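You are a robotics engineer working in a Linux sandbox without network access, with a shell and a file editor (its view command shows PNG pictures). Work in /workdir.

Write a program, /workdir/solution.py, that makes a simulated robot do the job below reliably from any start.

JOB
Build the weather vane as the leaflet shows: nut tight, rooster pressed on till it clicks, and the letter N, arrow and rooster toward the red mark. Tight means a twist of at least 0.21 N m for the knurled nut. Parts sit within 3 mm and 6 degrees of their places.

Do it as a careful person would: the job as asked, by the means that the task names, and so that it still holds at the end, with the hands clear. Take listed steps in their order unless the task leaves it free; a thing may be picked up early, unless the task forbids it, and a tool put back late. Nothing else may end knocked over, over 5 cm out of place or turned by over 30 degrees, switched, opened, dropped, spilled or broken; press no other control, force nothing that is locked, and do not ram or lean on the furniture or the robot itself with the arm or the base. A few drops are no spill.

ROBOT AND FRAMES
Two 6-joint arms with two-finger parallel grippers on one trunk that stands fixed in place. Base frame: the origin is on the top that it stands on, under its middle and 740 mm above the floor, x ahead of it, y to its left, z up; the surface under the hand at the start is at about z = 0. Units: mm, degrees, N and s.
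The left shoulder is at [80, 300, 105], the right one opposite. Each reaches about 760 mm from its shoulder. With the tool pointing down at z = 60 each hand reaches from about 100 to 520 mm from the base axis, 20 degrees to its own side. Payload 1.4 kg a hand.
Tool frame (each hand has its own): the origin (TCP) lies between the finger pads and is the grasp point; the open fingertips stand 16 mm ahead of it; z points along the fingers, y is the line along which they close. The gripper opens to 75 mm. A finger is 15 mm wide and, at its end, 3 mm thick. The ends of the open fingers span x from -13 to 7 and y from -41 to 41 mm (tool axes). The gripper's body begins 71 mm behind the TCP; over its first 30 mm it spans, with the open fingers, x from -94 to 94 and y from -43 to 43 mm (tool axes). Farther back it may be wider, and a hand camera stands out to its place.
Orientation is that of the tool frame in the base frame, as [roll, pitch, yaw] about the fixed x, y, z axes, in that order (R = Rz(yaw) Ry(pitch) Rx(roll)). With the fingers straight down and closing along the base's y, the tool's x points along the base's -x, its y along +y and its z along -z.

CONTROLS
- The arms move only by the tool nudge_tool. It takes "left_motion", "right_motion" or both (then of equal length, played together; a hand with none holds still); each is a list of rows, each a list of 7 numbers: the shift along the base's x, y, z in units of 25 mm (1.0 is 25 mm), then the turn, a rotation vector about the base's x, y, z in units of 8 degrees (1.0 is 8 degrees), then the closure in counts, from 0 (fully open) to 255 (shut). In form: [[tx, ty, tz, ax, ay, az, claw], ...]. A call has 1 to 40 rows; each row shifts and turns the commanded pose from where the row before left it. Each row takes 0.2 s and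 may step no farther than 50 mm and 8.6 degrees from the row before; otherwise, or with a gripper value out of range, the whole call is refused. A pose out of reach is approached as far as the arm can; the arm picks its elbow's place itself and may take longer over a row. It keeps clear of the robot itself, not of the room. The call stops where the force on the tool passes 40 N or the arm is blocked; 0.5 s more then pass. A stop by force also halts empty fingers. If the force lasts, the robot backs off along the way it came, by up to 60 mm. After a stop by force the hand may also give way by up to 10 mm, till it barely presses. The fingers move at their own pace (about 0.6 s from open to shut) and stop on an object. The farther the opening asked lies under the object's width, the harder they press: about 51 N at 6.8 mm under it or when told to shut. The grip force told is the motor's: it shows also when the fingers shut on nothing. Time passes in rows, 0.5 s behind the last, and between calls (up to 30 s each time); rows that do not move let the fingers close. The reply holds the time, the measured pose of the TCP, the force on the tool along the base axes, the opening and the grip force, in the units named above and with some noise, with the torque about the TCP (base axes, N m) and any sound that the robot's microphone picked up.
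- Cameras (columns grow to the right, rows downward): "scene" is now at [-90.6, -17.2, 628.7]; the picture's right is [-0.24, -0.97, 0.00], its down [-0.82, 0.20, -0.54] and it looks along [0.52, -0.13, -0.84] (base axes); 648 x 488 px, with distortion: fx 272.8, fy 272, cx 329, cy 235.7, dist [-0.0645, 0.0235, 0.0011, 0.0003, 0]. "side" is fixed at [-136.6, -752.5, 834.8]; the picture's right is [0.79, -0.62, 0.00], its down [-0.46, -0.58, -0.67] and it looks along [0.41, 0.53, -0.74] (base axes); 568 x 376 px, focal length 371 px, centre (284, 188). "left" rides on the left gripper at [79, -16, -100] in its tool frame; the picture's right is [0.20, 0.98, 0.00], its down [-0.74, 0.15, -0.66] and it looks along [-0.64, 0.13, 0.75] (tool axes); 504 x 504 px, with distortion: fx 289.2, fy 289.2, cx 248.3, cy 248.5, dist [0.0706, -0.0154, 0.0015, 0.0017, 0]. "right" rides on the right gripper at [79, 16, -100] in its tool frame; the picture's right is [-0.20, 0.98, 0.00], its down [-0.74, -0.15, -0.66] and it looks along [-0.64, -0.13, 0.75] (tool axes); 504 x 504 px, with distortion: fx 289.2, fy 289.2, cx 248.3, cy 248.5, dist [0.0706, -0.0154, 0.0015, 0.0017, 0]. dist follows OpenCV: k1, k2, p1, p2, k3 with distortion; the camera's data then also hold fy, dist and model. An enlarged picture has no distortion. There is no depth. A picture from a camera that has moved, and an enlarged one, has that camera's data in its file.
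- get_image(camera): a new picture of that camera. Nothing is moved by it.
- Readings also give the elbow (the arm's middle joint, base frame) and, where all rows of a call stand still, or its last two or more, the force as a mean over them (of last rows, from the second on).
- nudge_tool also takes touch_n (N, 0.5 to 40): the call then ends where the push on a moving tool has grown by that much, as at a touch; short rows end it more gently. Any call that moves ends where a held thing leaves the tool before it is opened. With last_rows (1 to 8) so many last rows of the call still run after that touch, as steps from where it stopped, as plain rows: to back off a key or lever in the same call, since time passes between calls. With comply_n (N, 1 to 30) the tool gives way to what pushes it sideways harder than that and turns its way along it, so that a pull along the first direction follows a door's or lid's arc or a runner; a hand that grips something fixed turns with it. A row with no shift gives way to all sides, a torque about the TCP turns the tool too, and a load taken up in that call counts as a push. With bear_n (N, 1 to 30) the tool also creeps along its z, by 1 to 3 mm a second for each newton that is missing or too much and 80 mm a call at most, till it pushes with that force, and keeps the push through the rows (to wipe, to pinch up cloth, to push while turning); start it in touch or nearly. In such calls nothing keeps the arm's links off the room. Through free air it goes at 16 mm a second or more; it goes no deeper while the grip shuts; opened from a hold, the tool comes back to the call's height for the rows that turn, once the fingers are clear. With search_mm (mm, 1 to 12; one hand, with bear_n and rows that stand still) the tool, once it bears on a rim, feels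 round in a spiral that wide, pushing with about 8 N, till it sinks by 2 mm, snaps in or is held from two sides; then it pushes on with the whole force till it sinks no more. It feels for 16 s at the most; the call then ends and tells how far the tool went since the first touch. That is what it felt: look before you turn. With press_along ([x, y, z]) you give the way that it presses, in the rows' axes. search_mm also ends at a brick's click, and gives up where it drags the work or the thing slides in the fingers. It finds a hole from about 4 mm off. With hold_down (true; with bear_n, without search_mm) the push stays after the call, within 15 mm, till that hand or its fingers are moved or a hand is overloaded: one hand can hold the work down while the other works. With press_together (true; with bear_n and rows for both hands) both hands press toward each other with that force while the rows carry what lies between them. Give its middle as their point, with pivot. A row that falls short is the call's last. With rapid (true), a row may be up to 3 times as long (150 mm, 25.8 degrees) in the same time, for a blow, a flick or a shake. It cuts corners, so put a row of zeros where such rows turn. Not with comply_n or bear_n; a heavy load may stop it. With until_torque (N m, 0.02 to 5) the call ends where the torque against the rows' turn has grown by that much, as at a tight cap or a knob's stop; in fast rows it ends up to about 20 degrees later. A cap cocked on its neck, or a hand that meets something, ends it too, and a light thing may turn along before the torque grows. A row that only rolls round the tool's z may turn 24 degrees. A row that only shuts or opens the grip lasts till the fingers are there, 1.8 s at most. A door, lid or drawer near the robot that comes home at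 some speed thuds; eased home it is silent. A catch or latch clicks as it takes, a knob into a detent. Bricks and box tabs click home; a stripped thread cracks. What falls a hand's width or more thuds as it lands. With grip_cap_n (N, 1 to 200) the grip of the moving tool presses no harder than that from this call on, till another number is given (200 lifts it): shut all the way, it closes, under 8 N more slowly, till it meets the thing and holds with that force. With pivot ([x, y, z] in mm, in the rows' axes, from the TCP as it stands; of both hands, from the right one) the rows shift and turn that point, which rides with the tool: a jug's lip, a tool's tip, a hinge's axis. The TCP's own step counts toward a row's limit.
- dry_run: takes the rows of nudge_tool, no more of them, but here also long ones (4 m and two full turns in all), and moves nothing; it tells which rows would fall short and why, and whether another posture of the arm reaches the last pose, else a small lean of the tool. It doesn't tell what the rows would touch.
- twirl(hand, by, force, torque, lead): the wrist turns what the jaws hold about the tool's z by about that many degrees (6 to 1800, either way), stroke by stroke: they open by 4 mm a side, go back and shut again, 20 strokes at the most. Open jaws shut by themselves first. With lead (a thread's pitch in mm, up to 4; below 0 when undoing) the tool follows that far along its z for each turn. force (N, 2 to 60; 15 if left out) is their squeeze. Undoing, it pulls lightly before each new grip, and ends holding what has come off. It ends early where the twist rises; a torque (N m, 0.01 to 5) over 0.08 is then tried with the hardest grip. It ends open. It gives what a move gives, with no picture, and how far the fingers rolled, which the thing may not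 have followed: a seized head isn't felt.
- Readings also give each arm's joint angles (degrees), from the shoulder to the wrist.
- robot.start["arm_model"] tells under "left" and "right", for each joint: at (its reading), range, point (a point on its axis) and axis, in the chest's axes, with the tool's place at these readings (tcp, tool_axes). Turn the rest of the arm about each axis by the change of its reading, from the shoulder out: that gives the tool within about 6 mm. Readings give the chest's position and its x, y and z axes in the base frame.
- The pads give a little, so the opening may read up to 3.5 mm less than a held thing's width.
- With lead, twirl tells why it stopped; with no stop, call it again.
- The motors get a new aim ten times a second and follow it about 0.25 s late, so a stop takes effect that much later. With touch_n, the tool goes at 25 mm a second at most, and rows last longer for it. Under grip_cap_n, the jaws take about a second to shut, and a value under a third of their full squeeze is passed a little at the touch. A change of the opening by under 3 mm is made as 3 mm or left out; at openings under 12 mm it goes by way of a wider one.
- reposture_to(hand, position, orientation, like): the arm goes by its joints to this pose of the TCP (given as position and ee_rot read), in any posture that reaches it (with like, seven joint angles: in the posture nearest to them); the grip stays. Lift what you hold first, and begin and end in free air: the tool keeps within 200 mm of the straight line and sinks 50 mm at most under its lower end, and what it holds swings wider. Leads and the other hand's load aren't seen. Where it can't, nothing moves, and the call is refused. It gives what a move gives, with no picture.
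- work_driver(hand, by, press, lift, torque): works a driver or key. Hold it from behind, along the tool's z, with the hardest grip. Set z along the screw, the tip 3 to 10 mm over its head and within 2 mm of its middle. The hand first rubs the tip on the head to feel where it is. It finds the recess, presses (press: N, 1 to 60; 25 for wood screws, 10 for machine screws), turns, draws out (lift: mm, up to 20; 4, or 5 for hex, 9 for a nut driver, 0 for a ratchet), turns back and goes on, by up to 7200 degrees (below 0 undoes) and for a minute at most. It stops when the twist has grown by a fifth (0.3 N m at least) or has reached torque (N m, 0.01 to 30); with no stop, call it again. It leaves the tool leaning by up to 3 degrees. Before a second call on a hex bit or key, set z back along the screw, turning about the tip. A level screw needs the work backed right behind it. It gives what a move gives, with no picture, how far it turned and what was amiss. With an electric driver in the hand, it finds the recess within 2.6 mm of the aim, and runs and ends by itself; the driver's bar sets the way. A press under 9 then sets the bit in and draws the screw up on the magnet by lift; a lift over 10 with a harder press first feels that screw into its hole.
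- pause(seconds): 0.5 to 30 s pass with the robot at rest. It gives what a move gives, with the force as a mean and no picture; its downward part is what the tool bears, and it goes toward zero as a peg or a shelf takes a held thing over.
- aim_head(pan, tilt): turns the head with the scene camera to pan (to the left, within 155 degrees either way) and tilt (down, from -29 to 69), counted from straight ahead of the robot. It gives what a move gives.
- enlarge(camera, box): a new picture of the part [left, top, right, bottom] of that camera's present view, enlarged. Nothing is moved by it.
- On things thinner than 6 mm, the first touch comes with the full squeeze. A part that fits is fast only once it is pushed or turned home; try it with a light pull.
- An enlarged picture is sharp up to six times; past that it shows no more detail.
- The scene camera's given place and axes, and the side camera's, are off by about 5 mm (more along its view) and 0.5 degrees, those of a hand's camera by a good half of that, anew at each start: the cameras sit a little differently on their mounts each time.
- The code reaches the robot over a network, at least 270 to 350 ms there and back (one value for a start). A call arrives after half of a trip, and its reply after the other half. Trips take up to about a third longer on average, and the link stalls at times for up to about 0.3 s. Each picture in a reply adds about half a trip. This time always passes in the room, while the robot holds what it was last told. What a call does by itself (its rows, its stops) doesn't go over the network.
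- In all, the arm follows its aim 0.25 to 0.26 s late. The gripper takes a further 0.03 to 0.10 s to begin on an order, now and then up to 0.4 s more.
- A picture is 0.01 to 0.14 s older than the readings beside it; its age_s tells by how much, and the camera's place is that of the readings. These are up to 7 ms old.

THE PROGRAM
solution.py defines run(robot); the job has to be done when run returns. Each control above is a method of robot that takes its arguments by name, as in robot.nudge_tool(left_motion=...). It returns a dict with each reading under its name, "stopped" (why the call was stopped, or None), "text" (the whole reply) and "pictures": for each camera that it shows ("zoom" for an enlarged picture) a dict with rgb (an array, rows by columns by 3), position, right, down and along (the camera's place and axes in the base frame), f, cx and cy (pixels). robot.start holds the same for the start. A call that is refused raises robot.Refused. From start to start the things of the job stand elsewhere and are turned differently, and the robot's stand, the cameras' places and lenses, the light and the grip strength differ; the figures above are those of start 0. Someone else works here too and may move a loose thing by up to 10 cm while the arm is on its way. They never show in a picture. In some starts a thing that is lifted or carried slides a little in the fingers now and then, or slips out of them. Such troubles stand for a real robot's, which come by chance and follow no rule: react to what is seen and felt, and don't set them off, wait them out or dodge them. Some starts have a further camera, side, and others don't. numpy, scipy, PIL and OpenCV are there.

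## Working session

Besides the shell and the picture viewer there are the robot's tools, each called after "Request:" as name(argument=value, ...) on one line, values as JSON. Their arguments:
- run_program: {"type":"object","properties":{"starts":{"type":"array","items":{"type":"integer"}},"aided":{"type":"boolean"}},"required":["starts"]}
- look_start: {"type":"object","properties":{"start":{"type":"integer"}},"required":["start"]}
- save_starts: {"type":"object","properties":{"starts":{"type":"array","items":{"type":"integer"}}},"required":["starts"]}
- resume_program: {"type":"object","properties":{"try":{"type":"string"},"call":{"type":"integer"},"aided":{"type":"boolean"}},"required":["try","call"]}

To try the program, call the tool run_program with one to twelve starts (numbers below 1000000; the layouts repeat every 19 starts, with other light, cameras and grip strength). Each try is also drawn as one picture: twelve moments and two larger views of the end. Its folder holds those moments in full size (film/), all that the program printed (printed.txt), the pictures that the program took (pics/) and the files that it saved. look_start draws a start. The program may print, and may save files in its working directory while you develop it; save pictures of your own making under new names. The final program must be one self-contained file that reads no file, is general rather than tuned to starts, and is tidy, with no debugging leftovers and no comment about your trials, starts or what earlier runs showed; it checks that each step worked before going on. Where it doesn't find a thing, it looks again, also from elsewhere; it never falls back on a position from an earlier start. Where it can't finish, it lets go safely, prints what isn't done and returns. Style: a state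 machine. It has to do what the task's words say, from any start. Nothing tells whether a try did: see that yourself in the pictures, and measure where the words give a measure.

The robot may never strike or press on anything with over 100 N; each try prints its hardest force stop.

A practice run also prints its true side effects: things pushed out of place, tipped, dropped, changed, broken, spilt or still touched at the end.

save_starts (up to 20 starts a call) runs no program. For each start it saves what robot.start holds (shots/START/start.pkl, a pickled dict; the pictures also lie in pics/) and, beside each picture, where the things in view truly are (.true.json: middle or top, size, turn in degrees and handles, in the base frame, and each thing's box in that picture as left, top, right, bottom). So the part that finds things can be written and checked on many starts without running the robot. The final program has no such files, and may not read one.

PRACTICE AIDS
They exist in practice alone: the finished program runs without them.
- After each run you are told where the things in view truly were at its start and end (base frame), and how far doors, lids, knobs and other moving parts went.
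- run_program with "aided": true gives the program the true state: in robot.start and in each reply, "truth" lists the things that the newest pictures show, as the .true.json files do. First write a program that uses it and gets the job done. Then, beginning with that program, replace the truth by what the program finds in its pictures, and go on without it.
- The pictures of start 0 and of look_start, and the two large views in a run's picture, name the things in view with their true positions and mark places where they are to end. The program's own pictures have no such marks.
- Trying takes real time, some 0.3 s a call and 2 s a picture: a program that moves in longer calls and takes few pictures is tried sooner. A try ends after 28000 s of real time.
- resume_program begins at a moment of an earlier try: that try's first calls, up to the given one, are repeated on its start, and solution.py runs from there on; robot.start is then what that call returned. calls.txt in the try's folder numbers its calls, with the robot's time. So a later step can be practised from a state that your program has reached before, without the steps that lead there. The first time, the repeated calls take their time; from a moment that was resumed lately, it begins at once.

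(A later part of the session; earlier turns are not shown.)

```bash
cd /workdir && cat src/s00*.py src/s10*.py src/s20*.py src/s25*.py
```

```text
"""Builds the weather vane of the leaflet with two arms."""
import copy
import functools
import itertools

import cv2
import numpy as np
from scipy.spatial.transform import Rotation

DEG = np.pi / 180
UP = np.array([0.0, 0.0, 1.0])
HANDS = ("right", "left")


class Trouble(Exception):
    """A step did not work out."""


# ---------------------------------------------------------------- poses

def _turn(angle, i, j):
    """Rotation matrices that turn axis i toward axis j; angle (degrees) may be an array."""
    angle = np.asarray(angle, float) * DEG
    m = np.zeros(angle.shape + (3, 3))
    m[..., 3 - i - j, 3 - i - j] = 1
    m[..., i, i] = m[..., j, j] = np.cos(angle)
    m[..., j, i] = np.sin(angle)
    m[..., i, j] = -m[..., j, i]
    return m


def rx(angle):
    return _turn(angle, 1, 2)


def ry(angle):
    return _turn(angle, 2, 0)


def rz(angle):
    return _turn(angle, 0, 1)


def pose(rot=np.eye(3), at=(0, 0, 0)):
    m = np.eye(4)
    m[:3, :3], m[:3, 3] = rot, at
    return m


def spin(angle):
    return pose(rz(angle))


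def shift(x=0.0, y=0.0, z=0.0):
    return pose(at=(x, y, z))


def about(frame, angles, tool):
    """A tool's poses as it turns, with a frame, about that frame's upright axis."""
    return np.array([frame @ spin(angle) for angle in angles]) @ tool


def inverse(m):
    return pose(m[:3, :3].T, -m[:3, :3].T @ m[:3, 3])


def carry(m, points):
    return np.asarray(points, float) @ m[:3, :3].T + m[:3, 3]


def to_rotvec(rot):
    return Rotation.from_matrix(rot).as_rotvec() / DEG


def from_rotvec(vector):
    return cv2.Rodrigues(np.asarray(vector, float) * DEG)[0]


def twist(six):
    """The pose made of a shift (mm) and a rotation vector (degrees)."""
    return pose(from_rotvec(six[3:]), six[:3])


def moved(m, six):
    """Pose m shifted along, and turned on the spot about, the outer frame's axes."""
    return pose(from_rotvec(six[3:]) @ m[:3, :3], m[:3, 3] + six[:3])


def difference(a, b):
    """The six numbers for which moved(b, six) is a."""
    return np.r_[a[:3, 3] - b[:3, 3], to_rotvec(a[:3, :3] @ b[:3, :3].T)]


def norm(v):
    return np.linalg.norm(v, axis=-1)


def unit(v):
    v = np.asarray(v, float)
    return v / np.maximum(norm(v), 1e-9)[..., None]


def dot(a, b):
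    return (a * b).sum(-1)


def wrap(angle, period=360):
    return (angle + period / 2) % period - period / 2


def heading(m):
    return np.arctan2(m[1, 0], m[0, 0]) / DEG


def lean(m):
    return np.arccos(np.clip(m[2, 2], -1, 1)) / DEG


# ---------------------------------------------------------------- arm kinematics

FINGERS_DOWN = np.diag([-1.0, 1.0, -1.0])
SIDE = {"right": 1, "left": -1}
SHOULDER = {hand: np.array([60.0, -300.0 * side, 105.0]) for hand, side in SIDE.items()}
UPPER_ARM = np.array([0.0, 0.0, 264.0])
FOREARM = np.array([-60.0, 0.0, 245.0])
WRIST = np.array([0.0, 0.0, -73.9])
HAND = np.array([44.0, 0.0, 166.3])
STIFFNESS = np.array([500, 500, 500, 10, 10, 10])  # N m to the radian
LIMITS = {hand: np.array([sorted((-148 * side, 173 * side)), (-88, 118), (2, 175), (-88, 88), (-88, 88), (-118, 118)], float)
          for hand, side in SIDE.items()}


def tool_pose(at, yaw=0.0, tilt=0.0):
    """Fingers down, closing level; a positive tilt swings the fingertips toward yaw and lowers the camera."""
    return pose(rz(yaw) @ ry(-tilt) @ FINGERS_DOWN, at)


def links(hand, q):
    """Origin and axes of upper arm, forearm, wrist and tool; q may hold many sets of joint angles."""
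    q = np.asarray(q, float)
    base = rz(q[..., 0])
    upper = base @ ry(q[..., 1])
    fore = upper @ ry(q[..., 2])
    wrist = fore @ ry(q[..., 3] - 180)
    tool = wrist @ rx(q[..., 4]) @ rz(q[..., 5]) @ FINGERS_DOWN
    shoulder = SHOULDER[hand] + 20 * base[..., 0]
    elbow = shoulder + upper @ UPPER_ARM
    joint = elbow + fore @ FOREARM
    return (shoulder, upper), (elbow, fore), (joint, wrist), (joint + wrist @ WRIST + tool @ HAND, tool)


def forward(hand, q):
    at, rot = links(hand, q)[3]
    return pose(rot, at)


def backward(hand, m):
    """Joint angles that put the tool at pose m (or at many poses); where the arm is too short it is fully stretched."""
    joint = m[..., :3, 3] - m[..., :3, :3] @ HAND - SHOULDER[hand]
    swing = np.arctan2(joint[..., 1], joint[..., 0]) / DEG
    rot = rz(-swing) @ m[..., :3, :3] @ FINGERS_DOWN
    pitch = np.arctan2(rot[..., 0, 2], rot[..., 2, 2]) / DEG
    wrist = ry(pitch) @ WRIST
    out, up = norm(joint[..., :2]) - 20 - wrist[..., 0], joint[..., 2] - wrist[..., 2]
    a, b = norm(UPPER_ARM), norm(FOREARM)
    bend = np.arccos(np.clip((out * out + up * up - a * a - b * b) / (2 * a * b), -1, 1))
    shoulder = (np.arctan2(out, up) - np.arctan2(b * np.sin(bend), a + b * np.cos(bend))) / DEG
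    elbow = (bend - np.arctan2(FOREARM[0], FOREARM[2])) / DEG
    return np.stack([swing, shoulder, elbow, pitch + 180 - shoulder - elbow, np.arcsin(np.clip(-rot[..., 1, 2], -1, 1)) / DEG,
                     np.arctan2(rot[..., 1, 0], rot[..., 1, 1]) / DEG], -1)


def give(hand, q, point):
    """Degrees by which the joints' aims must lead for each newton pressed down at a point (given in the tool's frame)."""
    at, rot = links(hand, q[..., None, :] + np.r_[np.zeros((1, 6)), 0.01 * np.eye(6)])[3]
    height = at[..., 2] + dot(rot[..., 2, :], point[..., None, :])
    return (height[..., :1] - height[..., 1:]) / 0.01 / 1000 / DEG ** 2 / STIFFNESS


def joint_room(hand, q):
    """Degrees left to the nearest joint limit; the elbow also keeps away from full stretch."""
    return np.minimum(np.minimum(q - LIMITS[hand][:, 0], LIMITS[hand][:, 1] - q).min(-1), q[..., 2] - 28)


# ---------------------------------------------------------------- shapes

BLACK, COPPER, BRASS, STEEL, WOOD, RED, GREEN, TABLE = range(8)
UPRIGHT = pose(rx(90))  # an outline drawn in x and y stands up in x and z


def rectangle(length, width, x=0.0, y=0.0):
    return np.array([(-1, -1), (1, -1), (1, 1), (-1, 1)]) * (length / 2, width / 2) + (x, y)


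def triangulate(outline):
    """Ear clipping of an anticlockwise outline, as index triples."""
    def area(a, b, c):
        return (b[0] - a[0]) * (c[1] - a[1]) - (b[1] - a[1]) * (c[0] - a[0])

    left, found = list(range(len(outline))), []
    while len(left) > 2:
        for k in range(len(left)):
            ear = left[k - 2], left[k - 1], left[k]
            a, b, c = outline[list(ear)]
            if area(a, b, c) > 0 and not any(min(area(a, b, p), area(b, c, p), area(c, a, p)) > 0
                                             for p in outline[[i for i in left if i not in ear]]):
                break
        found.append(ear)
        left.remove(ear[1])
    return found


class Solid:
    """An obstacle: a box, or (with two sizes) a cylinder, about the origin of a frame."""

    def __init__(self, frame, *size):
        self.frame, self.half = frame, np.array(size, float) / 2

    def at(self, frame):
        return Solid(frame @ self.frame, *(2 * self.half))

    def distance(self, points):
        local = (points - self.frame[:3, 3]) @ self.frame[:3, :3]
        if len(self.half) == 2:
            local = np.stack([norm(local[..., :2]), local[..., 2]], -1)
        beyond = np.abs(local) - self.half
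        return norm(np.maximum(beyond, 0)) + np.minimum(beyond.max(-1), 0)


def block(length, width, low, high, x=0.0, y=0.0):
    return Solid(shift(x, y, (low + high) / 2), length, width, high - low)


def post(diameter, low, high, x=0.0, y=0.0):
    return Solid(shift(x, y, (low + high) / 2), diameter, high - low)


class Shape:
    """A thing's edges, to be matched in pictures, its faces, which hide edges, and solids that enclose it."""

    def __init__(self, step=1.5, round=False):
        self.step, self.round = step, round
        self.sharp = np.zeros((0, 13))   # point, tangent, both faces' normals, colour
        self.smooth = np.zeros((0, 10))  # point on an axis, axis, radius, normal (radial, axial), colour
        self.faces = np.zeros((0, 3, 3))
        self.sphere = None
        self.solids = []

    def _sharp(self, frame, colour, points, *directions):
        rot = frame[:3, :3].T
        columns = [carry(frame, points)] + [np.broadcast_to(d, points.shape) @ rot for d in directions]
        self.sharp = np.vstack([self.sharp, np.c_[np.hstack(columns), np.full(len(points), colour)]])

    def _fractions(self, length):
        count = max(1, int(round(length / self.step)))
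        return ((np.arange(count) + 0.5) / count)[:, None]

    def edge(self, a, b, one, other, colour, frame=np.eye(4)):
        a, b = np.asarray(a, float), np.asarray(b, float)
        self._sharp(frame, colour, a + (b - a) * self._fractions(norm(b - a)), unit(b - a), one, other)
        return self

    def mark(self, outline, z, colour, frame=np.eye(4)):
        """An outline on a face: paint, or the rim of a hole."""
        for a, b in zip(outline, np.roll(outline, -1, 0)):
            self.edge((*a, z), (*b, z), UP, UP, colour, frame)
        return self

    def loft(self, sections, colour, frame=np.eye(4)):
        """A body through level sections, each an (outline, z), listed from below; the outlines run anticlockwise."""
        rings = np.array([np.c_[outline, np.full(len(outline), z)] for outline, z in sections], float)
        ahead = np.roll(rings, -1, 1)
        walls = unit(np.cross(ahead[1:] - rings[:-1], rings[1:] - ahead[:-1]))
        ends = np.tile(UP, (1, rings.shape[1], 1))
        normals = np.concatenate([-ends, walls, ends])
        for k, n in np.ndindex(rings.shape[:2]):
            if normals[k, n] @ normals[k + 1, n] < 0.85:
                self.edge(rings[k, n], ahead[k, n], normals[k, n], normals[k + 1, n], colour, frame)
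            if k and normals[k, n] @ normals[k, n - 1] < 0.85:
                self.edge(rings[k - 1, n], rings[k, n], normals[k, n], normals[k, n - 1], colour, frame)
        low, high = rings.min((0, 1)), rings.max((0, 1))
        self.solids.append(Solid(frame @ shift(*(low + high) / 2), *(high - low)))
        ears = np.array(triangulate(rings[0, :, :2]))
        faces = [np.stack(corners, 2).reshape(-1, 3, 3) for corners in
                 ((rings[:-1], ahead[:-1], ahead[1:]), (rings[:-1], ahead[1:], rings[1:]))]
        self.faces = np.vstack([self.faces, carry(frame, np.vstack(faces + [rings[-1][ears], rings[0][ears[:, ::-1]]]))])
        return self

    def prism(self, outline, low, high, colour, frame=np.eye(4)):
        outline = np.asarray(outline, float)
        if cv2.contourArea(outline.astype(np.float32), True) < 0:
            outline = outline[::-1]
        return self.loft([(outline, low), (outline, high)], colour, frame)

    def box(self, length, width, low, high, colour, x=0.0, y=0.0, frame=np.eye(4)):
        return self.prism(rectangle(length, width, x, y), low, high, colour, frame)

    def ring(self, radius, z, colour, frame=np.eye(4), one=(0, 1), other=(0, 1)):
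        """A circular edge between two faces with the given (radial, axial) normals."""
        out = rz(360 * self._fractions(2 * np.pi * radius)[:, 0])[..., 0]
        self._sharp(frame, colour, out * radius + z * UP, np.cross(UP, out),
                    out * one[0] + UP * one[1], out * other[0] + UP * other[1])
        return self

    def lathe(self, profile, colour, frame=np.eye(4), hides=True):
        """A turned body; profile lists (radius, z) from below."""
        profile = np.array([(0, profile[0][1]), *profile, (0, profile[-1][1])], float)
        normals = unit(np.diff(profile, axis=0)[:, ::-1] * (1, -1))
        for k in range(1, len(profile) - 1):
            if normals[k - 1] @ normals[k] < 0.85 and profile[k, 0] > 1:
                self.ring(*profile[k], colour, frame, normals[k - 1], normals[k])
        for a, b, normal in zip(profile, profile[1:], normals):
            if normal[0] > 0.05:
                r, z = (a + (b - a) * self._fractions(norm(b - a))).T
                rest = np.tile([*normal, colour], (len(r), 1))
                rows = np.c_[carry(frame, z[:, None] * UP), np.tile(frame[:3, 2], (len(r), 1)), r, rest]
                self.smooth = np.vstack([self.smooth, rows])
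        return self._turned_faces(profile, frame) if hides else self

    def _turned_faces(self, profile, frame):
        self.solids.append(post(2 * profile[:, 0].max(), profile[0, 1], profile[-1, 1]).at(frame))
        spokes = rz(np.linspace(0, 360, 13))[..., 0]
        grid = spokes * profile[:, None, :1] + UP * profile[:, None, 1:]
        a, b, c, d = grid[:-1, :-1], grid[:-1, 1:], grid[1:, 1:], grid[1:, :-1]
        faces = np.vstack([np.stack(corners, 2).reshape(-1, 3, 3) for corners in ((a, b, c), (a, c, d))])
        self.faces = np.vstack([self.faces, carry(frame, faces)])
        return self

    def ball(self, radius, height, colour):
        """A sphere with flat top and bottom."""
        self.sphere = radius, height / 2, colour
        angles = np.linspace(-1, 1, 6) * np.arcsin(height / 2 / radius)
        normals = np.c_[np.cos(angles), np.sin(angles)]
        profile = normals * radius + (0, height / 2)
        self.ring(*profile[0], colour, one=normals[0], other=(0, -1)).ring(*profile[-1], colour, one=normals[-1])
        return self._turned_faces(np.vstack([(0, 0), profile, (0, height)]), np.eye(4))

    def add(self, other, frame):
        self._sharp(frame, other.sharp[:, 12], *(other.sharp[:, k:k + 3] for k in (0, 3, 6, 9)))
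        smooth = np.c_[carry(frame, other.smooth[:, :3]), other.smooth[:, 3:6] @ frame[:3, :3].T, other.smooth[:, 6:]]
        self.smooth = np.vstack([self.smooth, smooth])
        self.faces = np.vstack([self.faces, carry(frame, other.faces)])
        self.solids += [solid.at(frame) for solid in other.solids]
        return self

    def hull(self, spacing=6):
        """Sparse points that span the shape."""
        points = self.sharp[:, :3]
        if self.sphere:
            points = np.vstack([points, self.faces.reshape(-1, 3)])
        points = np.vstack([points, self.smooth[:, :3]])
        return points[np.unique(np.round(points / spacing), axis=0, return_index=True)[1]]

    def outline_from(self, eye):
        """Edge points that face the eye, the normals of their planes of sight, colours, and which lie on the outline."""
        point, tangent, one, other = (self.sharp[:, k:k + 3] for k in (0, 3, 6, 9))
        sight = unit(eye - point)
        facing = np.c_[dot(one, sight), dot(other, sight)]
        keep = facing.max(1) > 0.02
        normal = unit(np.cross(tangent, sight))
        normal *= np.where(dot(normal, one + other) < 0, -1, 1)[:, None]
        found = [(point[keep], normal[keep], self.sharp[keep, 12], facing.min(1)[keep] <= 0.02)]
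        centre, axis = self.smooth[:, :3], self.smooth[:, 3:6]
        radius, radial, axial, colour = self.smooth[:, 6:].T
        height = dot(eye - centre, axis)
        across = eye - centre - height[:, None] * axis
        cosine = (radial * radius - axial * height) / (radial * norm(across) + 1e-9)
        keep = np.abs(cosine) < 1
        for sign in (1, -1):
            sine = sign * np.sqrt(np.maximum(1 - cosine ** 2, 0))
            out = unit(across) * cosine[:, None] + np.cross(axis, unit(across)) * sine[:, None]
            found.append(((centre + out * radius[:, None])[keep], (out * radial[:, None] + axis * axial[:, None])[keep],
                          colour[keep], np.ones(keep.sum(), bool)))
        if self.sphere:
            radius, middle, colour = self.sphere
            sight, cosine = unit(eye - middle * UP), min(radius / norm(eye - middle * UP), 1)
            circle = rz(360 * self._fractions(2 * np.pi * radius)[:, 0])[..., 0][:, :2] @ np.linalg.svd(sight[None])[2][1:]
            normal = sight * cosine + circle * np.sqrt(1 - cosine ** 2)
            normal = normal[np.abs(normal[:, 2]) * radius < middle]
            found.append((normal * radius + middle * UP, normal, np.full(len(normal), colour), np.ones(len(normal), bool)))
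        return [np.concatenate(column) for column in zip(*found)]


def hidden(points, faces, slack=0.8):
    """Which points lie behind a face; both are given in a camera's frame."""
    if not len(points) or not len(faces):
        return np.zeros(len(points), bool)
    spots = points[:, :2] / points[:, 2:]
    beside = ((faces[..., :2] < spots.min(0) * faces[..., 2:]).all(1) | (faces[..., :2] > spots.max(0) * faces[..., 2:]).all(1))
    faces = faces[~beside.any(1) & (faces[..., 2].min(1) < points[:, 2].max())]
    normals = np.cross(faces[:, 1] - faces[:, 0], faces[:, 2] - faces[:, 0])
    offsets = dot(normals, faces[:, 0])
    faces, normals, offsets = (a[offsets < -1e-6] for a in (faces, normals, offsets))
    inside = points @ normals.T * (1 - slack / norm(points))[:, None] < offsets
    for k in range(3):
        inside &= points @ np.cross(faces[:, k - 1], faces[:, k]).T <= 0
    return inside.any(1)


# ---------------------------------------------------------------- the kit, the room and the hand

def outline(text):
    return np.array(text.split(), float).reshape(-1, 2)


LETTER_OUTLINES = {
    "S": outline("""-14.5 13.7 -14.5 10.3 -7 4.7 8.4 4.5 15.2 11.8 11.8 22.7 -5.8 29.1 -7 32.9 -3.1 36.5 4.1 36.5 10.5 32.4
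        13.6 33.6 14.2 36.9 6.6 42.4 -6 42.5 -13.6 35.4 -10.3 24.1 6.7 18.2 8.4 13.7 4.8 10 -4.1 10.1 -11.1 15.1"""),
    "N": outline("-15 5.7 -12 4.3 -9 5.7 -9 30.3 9.6 5.5 12 4.3 15 5.7 15 40.9 12 42.3 9 40.9 9 16.3 -9.6 41.1 -12 42.3 -15 40.9"),
    "W": outline("""-11.8 4.7 -6.2 4.7 0 21.7 6.2 4.7 11.8 4.7 20.2 40.6 17.5 42.6 14.2 41.9 8.4 17.4 2.8 32.4 -2.8 32.4
        -8.4 17.4 -14.2 41.9 -17.5 42.6 -20.2 40.6"""),
    "E": outline("""-13.2 7.6 -11.7 6.1 13.4 6.1 14.8 9.1 13.4 12.1 -7.2 12.1 -7.2 21.6 9.2 21.6 10.5 24.6 9.2 27.6 -7.2 27.6
        -7.2 37.1 13.4 37.1 14.8 40.1 13.4 43.1 -11.7 43.1 -13.2 41.6""")}
ROOSTER_OUTLINE = outline("""-5.5 23.2 10.1 23 25.2 32.9 31.3 47.7 30.6 50.7 33.4 79.2 42.6 80.8 33 86 29.5 90.2
    21.1 89.2 10.3 56.5 -10 54.2 -19.9 77.9 -33.9 94.2 -49.4 91.6 -59.4 78 -57.4 74.2 -53.3 73.6 -44.9 84.3 -37.8 85.6
    -33.5 80.1 -35.6 77.7 -40.4 80.5 -42.9 80.5 -55.1 68.8 -58.6 54.9 -55.5 52 -51.1 52.7 -46.8 66.2 -41.8 71 -36.2 67.3
    -36.2 64.3 -39.7 65.3 -41.9 64.3 -50.3 52.7 -50.4 39.6 -46.6 37.9 -42.7 39.6 -42.6 50.1 -38.7 55.5 -33.5 54.1
    -23.6 40.9 -19.9 32.4""")
ROOSTER_COMB = outline("18.9 86.7 15.6 96.5 22 91.6 23.6 100.1 27.9 90.8 33.7 97.5 32.7 86.3")
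ROOSTER_LEG = outline("-5.5 23.2 -7 15.8 -5.1 4.5 -1.2 4.5 -3 16.1 -1.4 23.2")
RED_MARK = outline("41 20.2 41 -20.2 81.8 0")
SHEET = pose(rx(62))
SLOTS = {"mast": shift(80, 45, 43.3), "rooster": shift(-50, 45, 26), "S": shift(-90, -45, 26), "N": shift(-30, -45, 26),
         "W": shift(30, -45, 26), "E": shift(90, -45, 26)}


def square(side):
    return rectangle(side, side)


def tenon(shape, length, width, depth, chamfer, colour):
    return shape.loft([(rectangle(length - 2 * chamfer, width - 2 * chamfer), -depth),
                       (rectangle(length, width), chamfer - depth), (rectangle(length, width), 0)], colour)


def base_shape():
    shape = Shape(2).box(169.4, 129.5, 0, 14, WOOD).box(69.6, 69.6, 14, 19, BLACK).box(25.6, 25.6, 19, 55.5, BLACK)
    for x, y in square(2):
        shape.lathe([(4.2, 14), (4.2, 15.4)], STEEL, shift(72.5 * x, 52.3 * y), False)
        shape.lathe([(4.5, 19), (4.5, 20.2)], STEEL, shift(26.2 * x, 26.2 * y), False)
    return shape.mark(square(15.6), 55.5, BLACK).mark(RED_MARK, 14, RED)


def holder_shape():
    shape = Shape(2).box(249.4, 149.8, 0, 8, WOOD)
    for name, slot in SLOTS.items():
        length, width = {"mast": (29, 29), "rooster": (32, 24)}.get(name, (28, 24))
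        shape.box(length, width, 8, slot[2, 3], WOOD, *slot[:2, 3])
    return shape.mark(square(14.3), 0, WOOD, SLOTS["mast"])


def mast_shape():
    shape = tenon(Shape(1.5), 11.6, 11.6, 32.2, 2, STEEL).lathe([(14, 0), (14, 5.2)], STEEL)
    shape.loft([(square(11.5), 5.2), (square(11.5), 126), (square(8.2), 128.3)], STEEL)
    return shape.lathe([(3.75, 128.3), (3.75, 146.6)], STEEL).lathe([(3.05, 146.6), (3.05, 173.7), (1.45, 176)], STEEL)


def cross_shape():
    shape = Shape(1.5).box(24.8, 24.8, 0, 24, BLACK).mark(square(13.3), 24, BLACK)
    for turn in (pose(rz(angle)) for angle in range(0, 360, 90)):
        shape.box(64, 7.7, 0.3, 7.6, BLACK, 44.4, frame=turn).box(17.6, 13.6, 0, 18, BLACK, 85.2, frame=turn)
        shape.mark(rectangle(14.8, 10.8, 85.2), 18, BLACK, turn)
    return shape


def letter_shape(name):
    shape = tenon(Shape(1), 10, 6, 13, 1.2, BRASS).box(29.8, 6.6, 0, 4.9, BRASS)
    return shape.prism(LETTER_OUTLINES[name], -2.95, 2.95, BRASS, UPRIGHT)


def arrow_shape():
    shape = Shape(1.5).lathe([(10.85, 0), (10.85, 31.8)], BLACK).box(21.8, 13.6, 31.8, 46, BLACK)
    for ends in ((-64.8, -10.4), (10.4, 92.6)):
        shape.lathe([(3.8, x) for x in ends], BLACK, pose(ry(90), 24 * UP))
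    shape.mark(rectangle(16.5, 8.3), 46, BLACK).prism(outline("92.6 8.2 135.5 24.1 92.6 40"), -3.7, 3.7, BLACK, UPRIGHT)
    tail = outline("-64.8 27.5 -77.8 43 -122 43 -106 24.1 -122 5.2 -77.8 5.2 -64.8 20.7")
    return shape.prism(tail, -2, 2, BLACK, UPRIGHT)


def rooster_shape():
    shape = tenon(Shape(1.5), 14, 6, 12, 1.2, COPPER).box(25.7, 7.6, 0, 4.8, COPPER)
    shape.prism(ROOSTER_OUTLINE, -3.95, 3.95, COPPER, UPRIGHT).prism(ROOSTER_COMB, -2, 2, RED, UPRIGHT)
    for x in (0, 10):
        shape.prism(ROOSTER_LEG + (x, 0), -3, 3, COPPER, UPRIGHT)
    return shape


def finger_shape(gap):
    """The blades of both fingers, in the tool frame."""
    shape = Shape(1.5)
    for side in (1, -1):
        sections = []
        for z, near, far, back, thick in ((-46, 10.9, -47.5, 4, 26), (-20.2, 8.1, -31.7, 10, 5.7), (15, 4.7, -6.4, 5.9, 2.5)):
            corners = np.array([(far, 0), (near, 0), (back, thick), (far + 1, thick)]) + (0, gap / 2)
            sections.append(((corners * (1, side))[::side], z))
        shape.loft(sections, BLACK)
    shape.sharp = shape.sharp[shape.sharp[:, 2] > -35]
    return shape


def hand_faces(hand, gap):
    """A slightly generous hull of the hand and its camera, which hides things from other cameras."""
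    shape = Shape(100).box(108, 92, -105, -66, BLACK, -42).box(72, 72, -215, -105, BLACK, -44)
    shape.box(34, 34, -118, -84, BLACK, 79, 16 * SIDE[hand]).box(80, 22, -140, -112, BLACK, 28, 8 * SIDE[hand])
    for side in (1, -1):
        shape.loft([(rectangle(108, 28, -42, side * (gap / 2 + 13)), -66), (rectangle(62, 27, -19, side * (gap / 2 + 13)), -45),
                    (rectangle(43, 7, -12, side * (gap / 2 + 3)), -19), (rectangle(15, 4, -1, side * (gap / 2 + 1.6)), 16)], BLACK)
    return shape.faces


ARM_FACES = (Shape(100).box(95, 95, -60, 310, BLACK).faces, Shape(100).box(95, 85, -45, 280, BLACK, -48).faces,
             Shape(100).box(125, 75, -110, 20, BLACK, 30).faces)
SHAPES = {
    "base": base_shape(), "holder": holder_shape(), "mast": mast_shape(), "cross": cross_shape(),
    "sleeve": Shape(1, True).lathe([(14, 0), (14, 25)], BLACK).ring(9.3, 25, BLACK),
    "large ball": Shape(1, True).ball(28, 50.2, COPPER).ring(9.25, 50.2, COPPER),
    "small ball": Shape(1, True).ball(20, 31.8, COPPER).ring(9.15, 31.8, COPPER),
    "nut": Shape(1, True).lathe([(15.35, 0), (15.35, 14)], BRASS).ring(4.2, 14, BRASS),
    "arrow": arrow_shape(), "rooster": rooster_shape(), **{name: letter_shape(name) for name in LETTER_OUTLINES},
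    "can": Shape(50).box(250, 160, 0, 205, GREEN, 20).box(270, 40, 0, 305, GREEN, 20).box(220, 50, 20, 305, GREEN, -205),
    "leaflet": Shape(50).box(430, 305, -20, 5, WOOD, 0, 148, SHEET),
    "stand": Shape(2).box(70, 60, 0, 10, WOOD).lathe([(3, 10), (3, 32)], STEEL)}
```

```bash
cd /workdir && cat src/s30*.py src/s32*.py
```

```text
# ---------------------------------------------------------------- matching shapes to pictures

class View:
    """One picture, free of distortion, with the camera's pose as the robot gives it."""

    def __init__(self, picture):
        self.given = pose(np.array([picture[axis] for axis in ("right", "down", "along")]).T, picture["position"])
        left, _, right = np.linalg.svd(self.given[:3, :3])
        self.given[:3, :3] = left @ right
        self.focal = np.array([picture["f"], picture.get("fy", picture["f"])])
        self.centre = np.array([picture["cx"], picture["cy"]]) - 0.5
        self.rgb = np.ascontiguousarray(picture["rgb"])
        self.size = np.array(self.rgb.shape[1::-1])
        self.valid = np.ones(self.rgb.shape[:2], np.uint8)
        if "dist" in picture:
            matrix = np.r_[np.c_[np.diag(self.focal), self.centre], [(0, 0, 1)]]
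            maps = cv2.initUndistortRectifyMap(matrix, np.array(picture["dist"], float), None, matrix,
                                               tuple(self.size), cv2.CV_32FC1)
            self.rgb = cv2.remap(self.rgb, *maps, cv2.INTER_CUBIC, borderMode=cv2.BORDER_REPLICATE)
            self.valid = cv2.erode(cv2.remap(self.valid, *maps, cv2.INTER_NEAREST), np.ones((7, 7), np.uint8))
        self._slopes = {}

    def slopes(self, blur):
        """Gradients along columns and rows of the three colours, on a scale that favours dark tones."""
        if blur not in self._slopes:
            tone = cv2.GaussianBlur(np.log(self.rgb.astype(np.float32) + 40), (0, 0), blur)
            self._slopes[blur] = [cv2.Sobel(tone, -1, *axis, ksize=3, scale=blur / 8) for axis in ((1, 0), (0, 1))]
        return self._slopes[blur]

    def responses(self, stride):
        """For twelve directions, how much each pixel (of every stride) looks like an edge across that direction."""
        if ("responses", stride) not in self._slopes:
            gx, gy = (slope[::stride, ::stride] for slope in self.slopes(1.0 if stride == 1 else 0.75 * stride))
            xx, xy, yy = dot(gx, gx), dot(gx, gy), dot(gy, gy)
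            maps = []
            for c, s in rz(np.arange(12) * 15)[:, :2, 0].astype(np.float32):
                across = np.maximum(c * c * xx + 2 * c * s * xy + s * s * yy, 0)
                response = np.maximum(np.sqrt(across) - 1.5 * np.sqrt(np.maximum(xx + yy - across, 0)), 0)
                maps.append(response / (response + 0.06))
            self._slopes["responses", stride] = maps
        return self._slopes["responses", stride]

    def project(self, points):
        """Pixels of points given in the camera's frame."""
        return points[..., :2] / points[..., 2:] * self.focal + self.centre

    def ray(self, pixels):
        return np.concatenate([(pixels - self.centre) / self.focal, np.ones(np.shape(pixels)[:-1] + (1,))], -1)

    def shows(self, pixels, border=3):
        inside = ((pixels > border) & (pixels < self.size - 1 - border)).all(-1)
        x, y = np.moveaxis(np.where(inside[..., None], pixels, 0).astype(int), -1, 0)
        return inside & (self.valid[y, x] > 0)


def sample(image, pixels):
    pixels = pixels.astype(np.float32)
    return cv2.remap(image, pixels[..., 0], pixels[..., 1], cv2.INTER_LINEAR)


class Edges:
    """The edges of one shape that a view should show; poses and faces are given in the camera's frame."""

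    def __init__(self, view, shape, where, faces, most=500):
        self.view = view
        points, normals, colours, outer = shape.outline_from(inverse(where)[:3, 3])
        seen = carry(where, points)
        keep = np.flatnonzero(seen[:, 2] > 20)
        keep = keep[view.shows(view.project(seen[keep]))]
        if len(keep) > 2 * most:
            keep = np.random.default_rng(0).choice(keep, 2 * most, replace=False)
        keep = keep[~hidden(seen[keep], carry(where, shape.faces))][:most if len(keep) == 2 * most else None]
        count = len(keep)
        keep = keep[~hidden(seen[keep], faces)]
        self.unhidden = len(keep) / max(count, 1)
        self.points, self.colours, self.outer = points[keep], colours[keep], outer[keep]
        self.pixels = view.project(seen[keep])
        self.normals = unit((normals[keep] @ where[:3, :3].T)[:, :2] / view.focal)
        self.scale = view.focal[0] / np.median(seen[keep, 2]) if len(keep) else 1.0  # pixels to the mm
        self.dark = self.outer & (self.colours == BLACK)

    def search(self, reach):
        """Finds, along each edge point's normal, where the picture has edges of that direction."""
        blur = 1.0 if reach < 9 else 1.5
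        steps = np.arange(-np.ceil(reach) - 1, np.ceil(reach) + 2)
        line = self.pixels[:, None] + self.normals[:, None] * steps[:, None]
        tangent = self.normals[:, None, ::-1] * (1, -1)
        gx, gy = (sum(sample(slope, line + k * tangent) for k in (-1.5, 0, 1.5)) / 3 for slope in self.view.slopes(blur))
        nx, ny = self.normals.T[:, :, None, None]
        rise = gx * nx + gy * ny
        across, along = norm(rise), norm(gx * ny - gy * nx)
        before, here, after = across[:, :-2], across[:, 1:-1], across[:, 2:]
        peak = (here >= before) & (here > after) & (here > 2 * along[:, 1:-1])
        self.strength = peak * here ** 3 / (here ** 3 + 0.022 ** 3) * (0.5 + here / (here + 0.15))
        self.strength[self.dark[:, None] & (rise[:, 1:-1].sum(-1) < 0)] *= 0.3
        self.offsets = steps[1:-1] + peak * 0.5 * (after - before) / np.maximum(2 * here - before - after, 1e-9)

    def pull(self, where, spread):
        """For the shape at this pose: each point's miss in pixels, its weight, and its slopes for a small motion."""
        seen = carry(where, self.points)
        at = dot(self.view.project(seen) - self.pixels, self.normals)
        misses = self.offsets - at[:, None]
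        votes = self.strength * np.exp(-0.5 * (misses / spread) ** 2)
        total = votes.sum(1)
        lateral = self.normals * self.view.focal / seen[:, 2:]
        slope = np.c_[lateral, -dot(lateral, seen[:, :2]) / seen[:, 2]]
        return (dot(votes, misses) / (total + 1e-12), total / (total + 0.3),
                np.c_[slope, np.cross(seen - where[:3, 3], slope) * DEG])

    def support(self, where):
        """The share of edge points that have an edge of the picture right at them; inner edges count for less."""
        at = dot(self.view.project(carry(where, self.points)) - self.pixels, self.normals)
        close = np.abs(self.offsets - at[:, None]) < max(1.2, 0.4 * self.scale)
        return float(np.average((self.strength * close).max(1) > 0.25, weights=np.where(self.outer, 1, 0.3)))


def best_shift(view, edges, reach):
    """The shift in pixels, up to reach, that lays the edges best on those of the picture, and its score."""
    if len(edges.pixels) < 10:
        return np.zeros(2), 0.0
    stride = int(np.clip(reach / 15, 1, 4))
    span = int(reach / stride) + 1
    bins = np.round(np.arctan2(edges.normals[:, 1], edges.normals[:, 0]) / DEG / 15).astype(int) % 12
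    score = np.zeros((2 * span + 1, 2 * span + 1), np.float32)
    for k in np.unique(bins):
        response = np.pad(view.responses(stride)[k], span + 1)
        for x, y in np.round(edges.pixels[bins == k] / stride).astype(int) + 1:
            score += response[y:y + 2 * span + 1, x:x + 2 * span + 1]
    off = np.linspace(-1, 1, 2 * span + 1) ** 2
    score *= 1 - 0.1 * (off[:, None] + off)
    y, x = np.unravel_index(score.argmax(), score.shape)
    return (np.array([x, y]) - span) * float(stride), float(score.max()) / (len(edges.pixels) + 10)


def model_noise(where):
    """Covariance of the errors that remain when a shape fits a picture, for its pose in the camera's frame."""
    noise = np.diag(np.square([0.12, 0.12, 0.12, 0.15, 0.15, 0.15]))
    noise[:3, :3] += np.outer(where[:3, 3], where[:3, 3]) * 0.004 ** 2
    return noise


class Match:
    """A shape laid on a picture's edges, given its expected pose in the camera's frame and that pose's covariance.

    The result is the pose, the share of edges found, and what the picture tells (information and pull) about it.
    """

    def __init__(self, view, shape, expected, covariance, faces, worth=25):
        self.view, self.shape, self.expected, self.covariance, self.faces = view, shape, expected, covariance, faces
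        self.worth, self.prior = worth, np.linalg.inv(covariance)
        self.pose, self.found, self.count = expected, 0.0, 0
        self.information, self.pull = np.zeros((6, 6)), np.zeros(6)
        edges = Edges(view, shape, expected, faces)
        self.unhidden = edges.unhidden
        if len(edges.points) < 10:
            return
        results = [self.refine(*start) for start in self.starts(edges)]
        most = max(result[3] for result in results)
        best = max(results, key=lambda result: result[0] * min(result[3] / (0.85 * most + 1), 1))
        _, self.pose, self.found, self.count, self.information, self.pull = best

    def distance(self, covariance):
        """By how many standard deviations what was seen differs from the expected pose, were this its covariance."""
        drive = self.pull + self.information @ difference(self.pose, self.expected)
        step = np.linalg.solve(self.information + np.linalg.inv(covariance), drive)
        free = np.linalg.solve(self.information + self.prior, drive)
        return float(np.sqrt(max(drive @ (free - step) + free @ self.prior @ free, 0)))

    def starts(self, edges):
        """Poses to begin from, each with the search distance that it needs."""
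        arms = carry(self.expected, edges.points) - self.expected[:3, 3]
        middle = arms.mean(0)
        sight = unit(middle + self.expected[:3, 3])
        across = np.linalg.svd(sight[None])[2][1:]
        motion = np.c_[across, np.cross(middle, across) * DEG]
        spread = motion @ self.covariance @ motion.T
        gain = self.covariance @ motion.T @ np.linalg.inv(spread + 0.1 * np.eye(2))
        rest = self.covariance - gain @ motion @ self.covariance
        depth = np.sqrt(sight @ rest[:3, :3] @ sight)
        size = np.percentile(norm(arms - middle), 90)
        values, axes = np.linalg.eigh(rest[3:, 3:])
        sway = 0 if self.shape.round and abs(axes[:, 2] @ self.expected[:3, 2]) > 0.9 else np.sqrt(values[2]) * DEG * size
        reach = 3 * np.sqrt(np.linalg.eigvalsh(spread)[1])
        zoom = depth * size / norm(self.expected[:3, 3])
        if max(reach, 3 * sway) < 2.5:
            return [(self.expected, 2.5)]
        count = int(min(2.5 * sway / max(2, size / 25), 12))
        trials = []
        for share in np.linspace(-2.5, 2.5, 2 * count + 1) if count else [0]:
            guess = moved(self.expected, rest[:, 3:] @ axes[:, 2] / np.sqrt(values[2]) * share)
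            pixels, score = best_shift(self.view, Edges(self.view, self.shape, guess, self.faces, 200),
                                       min(max(reach, 2) * edges.scale, 200))
            pixel = self.view.project(middle + self.expected[:3, 3])
            step = (self.view.ray(pixel + pixels) - self.view.ray(pixel)) * (middle + self.expected[:3, 3])[2]
            trials.append((score * (1 - 0.01 * share ** 2), moved(guess, gain @ across @ step)))
        trials.sort(key=lambda trial: -trial[0])
        reach = float(np.clip(2 + 2 * zoom + min(sway, 1.5), 2.5, 8))
        return [(where, reach) for _, where in trials[:2] + [(0, self.expected)]]

    def refine(self, where, reach):
        found, total, drive = 0.0, np.zeros((6, 6)), np.zeros(6)
        for reach in (reach, (reach + 1) / 2, 1.2):
            edges = Edges(self.view, self.shape, where, self.faces)
            if len(edges.points) < 10:
                return -1.0, where, 0.0, 0, total, drive
            pixels = float(np.clip(reach * edges.scale, 3, 40))
            edges.search(pixels)
            for share in (0.6, 0.45, 0.45, 0.3, 0.3, 0.2, 0.2):
                miss, weight, slope = edges.pull(where, max(pixels * share, 0.8))
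                weight = weight * min(1, self.worth / (weight.sum() + 1e-9)) / np.hypot(0.4, 0.12 * edges.scale) ** 2
                total, drive = slope.T @ (slope * weight[:, None]), slope.T @ (weight * miss)
                # Blur and glare make a thing look stouter or slimmer all round, which says nothing about its distance.
                link, stout = slope.T @ (weight * edges.outer), weight @ edges.outer + np.hypot(0.4, 0.1 * edges.scale) ** -2
                total, drive = total - np.outer(link, link) / stout, drive - link * ((weight * miss) @ edges.outer) / stout
                step = np.linalg.solve(total + self.prior, drive + self.prior @ difference(self.expected, where))
                where, drive = moved(where, step), drive - total @ step
            found = edges.support(where)
        off = difference(where, self.expected)
        return found - 0.003 * off @ self.prior @ off, where, found, len(edges.points), total, drive


# ---------------------------------------------------------------- searching a picture by colours

def probes(colour, weight, points, frame=np.eye(4)):
    """Points of a thing that should show a colour or, with a negative weight, should not."""
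    points = carry(frame, np.reshape(points, (-1, 3)))
    return np.c_[points, np.full(len(points), colour), np.full(len(points), weight / len(points))]


def circle(radius, z, count=8, start=0):
    return rz(start + np.arange(count) * 360 / count)[..., 0] * radius + z * UP


def grid(xs, ys, zs):
    return np.array(list(itertools.product(*map(np.atleast_1d, (xs, ys, zs)))), float)


class Pattern:
    """How a thing on the table is known by its colours: one point that must match, the turns to try, more points."""

    def __init__(self, colour, point, turns, spacing, *more):
        self.colour, self.point, self.turns, self.spacing, self.probes = colour, np.array(point), turns, spacing, np.vstack(more)


def round_pattern(colour, radius, z, clear):
    return Pattern(colour, (0, 0, z), [0], 2, probes(colour, 2, circle(0.65 * radius, z)),
                   probes(colour, -1, circle(clear, z, 12)), probes(TABLE, 0.7, circle(clear + 5, z, 12)))


PATTERNS = {
    "base": Pattern(BLACK, (0, 0, 35), range(0, 360, 5), 4, probes(BLACK, 1, circle(27, 19)),
                    probes(RED, 1, [(47, 12, 14), (47, -12, 14), (68, 0, 14)]),
                    probes(WOOD, 2, grid((-76, -55, -25, 0, 25, 55, 76), (-58, 58), 14)),
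                    probes(WOOD, -1, np.vstack([grid((-70, 0, 70), (-80, 80), 7), grid((-98, 98), (-50, 0, 50), 7)]))),
    "holder": Pattern(WOOD, (0, 0, 10), range(0, 360, 4), 6, probes(WOOD, 2, grid((-115, -60, 0, 60, 115), (-68, 0, 68), 10)),
                      probes(WOOD, -2, np.vstack([grid((-140, 140), (-50, 0, 50), 5), grid((-90, -30, 30, 90), -90, 5)]))),
    "can": Pattern(GREEN, (0, 0, 100), range(0, 360, 10), 15, probes(GREEN, 2, grid((-85, 0, 85), 0, (10, 70, 140))),
                   probes(GREEN, 1, grid((-40, 0, 40), (-60, 60), 10)), probes(TABLE, 2, grid((-110, -60, 0, 60, 110), -105, 0)),
                   probes(GREEN, 1, [(-150, 0, 85), (-190, 0, 120), (-230, 0, 165), (20, 0, 285), (130, 0, 150)]),
                   probes(GREEN, -1, [(150, 0, 10), (-150, 0, 10), (-110, 0, 240)])),
    "leaflet": Pattern(WOOD, carry(SHEET, (-150, 212, 0)), range(-180, 0, 2), 5,
                       probes(WOOD, 3, [(-182, 218, 0), (-140, 215, 0), (82, 225, 0), (111, 258, 0), (31, 172, 0), (2, 141, 0),
                                        (102, 58, 0), (142, 58, 0), (102, 32, 0), (142, 32, 0), (-39, 20, 0)], SHEET),
                       probes(WOOD, -3, np.vstack([grid((-100, 30, 70, 180), 45, 0), grid((-195, -110, -40, 45, 125), 240, 0)]), SHEET)),
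    "stand": Pattern(WOOD, (0, 0, 10), range(0, 180, 15), 4, probes(WOOD, 2, grid((-27, 0, 27), (-22, 22), 10)),
                     probes(WOOD, -2, circle(56, 5)), probes(COPPER, -1, circle(15, 10)), probes(TABLE, 1, circle(60, 0))),
    "cross": Pattern(BLACK, (0, 0, 12), range(0, 90, 3), 3, probes(BLACK, 2, circle(85, 9, 4)),
                     probes(BLACK, 1, [circle(r, 4, 4) for r in (30, 50, 65)]),
                     probes(BLACK, -2, [circle(r, 4, 4, 45) for r in (45, 85)])),
    "arrow": Pattern(BLACK, (0, 0, 24), range(0, 360, 3), 3, probes(BLACK, 2, grid((-95, -75, -45, 40, 65, 98, 110), 0, 24)),
                     probes(BLACK, 1, grid((-108, -85, 0), 0, (11, 38))), probes(BLACK, -0.5, grid((75, 125), 0, (8, 41))),
                     probes(BLACK, -2, grid((-100, -45, 45, 70, 125), (-30, 30), 24))),
    "large ball": round_pattern(COPPER, 30, 25, 42), "small ball": round_pattern(COPPER, 20, 16, 27),
    "sleeve": round_pattern(BLACK, 14, 12, 30), "nut": round_pattern(BRASS, 15, 7, 26)}
LOOKS = {"rooster": probes(COPPER, 1, [(-10, 0, 42), (5, 0, 36), (22, 0, 59), (-25, 0, 62)]),
         **{name: probes(BRASS, 0.5, grid(0, 0, (10, 29))) for name in LETTER_OUTLINES}}


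def uncovered(view, eye, faces):
    """Which pixels show none of these faces."""
    free = view.valid.copy()
    corners = carry(inverse(eye), faces)
    for triangle in view.project(corners[corners[..., 2].min(1) > 10]):
        cv2.fillConvexPoly(free, np.clip(triangle, -9999, 9999).astype(np.int32), 0)
    return free


def colour_maps(view, eye, free):
    """For each colour, how much each pixel speaks for (1) or against (-1) it; the table's colour counts as neutral."""
    def above(value, limit, soft):
        return np.clip((value - limit) / soft, -1, 1)

    spots = carry(inverse(eye), grid(np.arange(50, 600, 10), np.arange(-600, 500, 10), 0))
    spots = view.project(spots[spots[:, 2] > 20])
    x, y = spots[view.shows(spots)].astype(int).T
    table = view.rgb[y, x][free[y, x] > 0]
    table = table if len(table) > 50 else view.rgb.reshape(-1, 3)
    bright = table[table.sum(1, dtype=int) >= np.percentile(table.sum(1, dtype=int), 30)]
    if (bright.max(1) < 250).mean() > 0.05:
        bright = bright[bright.max(1) < 250]
    tone = np.log((cv2.GaussianBlur(view.rgb.astype(np.float32), (0, 0), 0.6) + 8) / (np.median(bright, 0) + 8))
    light, red, yellow = tone.mean(-1), tone[..., 0] - tone[..., 1], tone[..., 1] - tone[..., 2]
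    maps = np.zeros((TABLE + 1,) + free.shape, np.float32)
    maps[BLACK] = np.minimum(above(-light, 0.6, 0.25), above(-np.abs(red), -0.2, 0.08))
    maps[COPPER] = np.minimum(above(red, 0.23, 0.08), above(yellow, 0.15, 0.1))
    maps[BRASS] = np.minimum(above(yellow - np.maximum(red, 0), 0.2, 0.08), above(red, -0.2, 0.05))
    maps[WOOD] = np.minimum(above(red + yellow, 0.18, 0.1), above(red, 0.03, 0.05))
    maps[RED] = above(red - yellow, 0.28, 0.1)
    maps[GREEN] = np.minimum(above(-red, 0.25, 0.1), above(-light, 0.2, 0.2))
    maps[TABLE] = np.minimum(above(light, -0.5, 0.2), above(-np.hypot(red, yellow), -0.2, 0.06))
    return maps


def candidates(view, eye, maps, pattern, more=(), count=3):
    """The best places on the table for a pattern, with more probes if any, as (score, pose); a full match scores 1."""
    def read(points, colours):
        seen = carry(inverse(eye), points)
        pixels = view.project(seen)
        inside = view.shows(pixels, 1) & (seen[..., 2] > 20)
        x, y = np.moveaxis(np.where(inside[..., None], pixels + 0.5, 0).astype(int), -1, 0)
        return maps[colours, y, x] * inside

    xs, ys = np.meshgrid(np.arange(-100, 950, pattern.spacing), np.arange(-950, 950, pattern.spacing))
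    spots = np.c_[xs.ravel(), ys.ravel(), np.full(xs.size, pattern.point[2])]
    spots = spots[read(spots, pattern.colour) > 0.1]
    if not len(spots):
        return []
    points, colours, weights = np.split(np.vstack([pattern.probes, *more]), (3, 4), 1)
    scores = np.array([read(spots[:, None] + (points - pattern.point) @ rz(turn).T, colours[:, 0].astype(int)) @ weights[:, 0]
                       for turn in pattern.turns]) / np.abs(weights).sum()
    found = []
    while len(found) < count and scores.max() > 0.25:
        best = np.argwhere(scores > scores.max() - 1e-3)
        turn, spot = best[len(best) // 2]
        rot = rz(pattern.turns[turn])
        found.append((float(scores[turn, spot]), pose(rot, spots[spot] - rot @ pattern.point)))
        scores[:, norm(spots - spots[spot]) < 35] = 0
    return found
```

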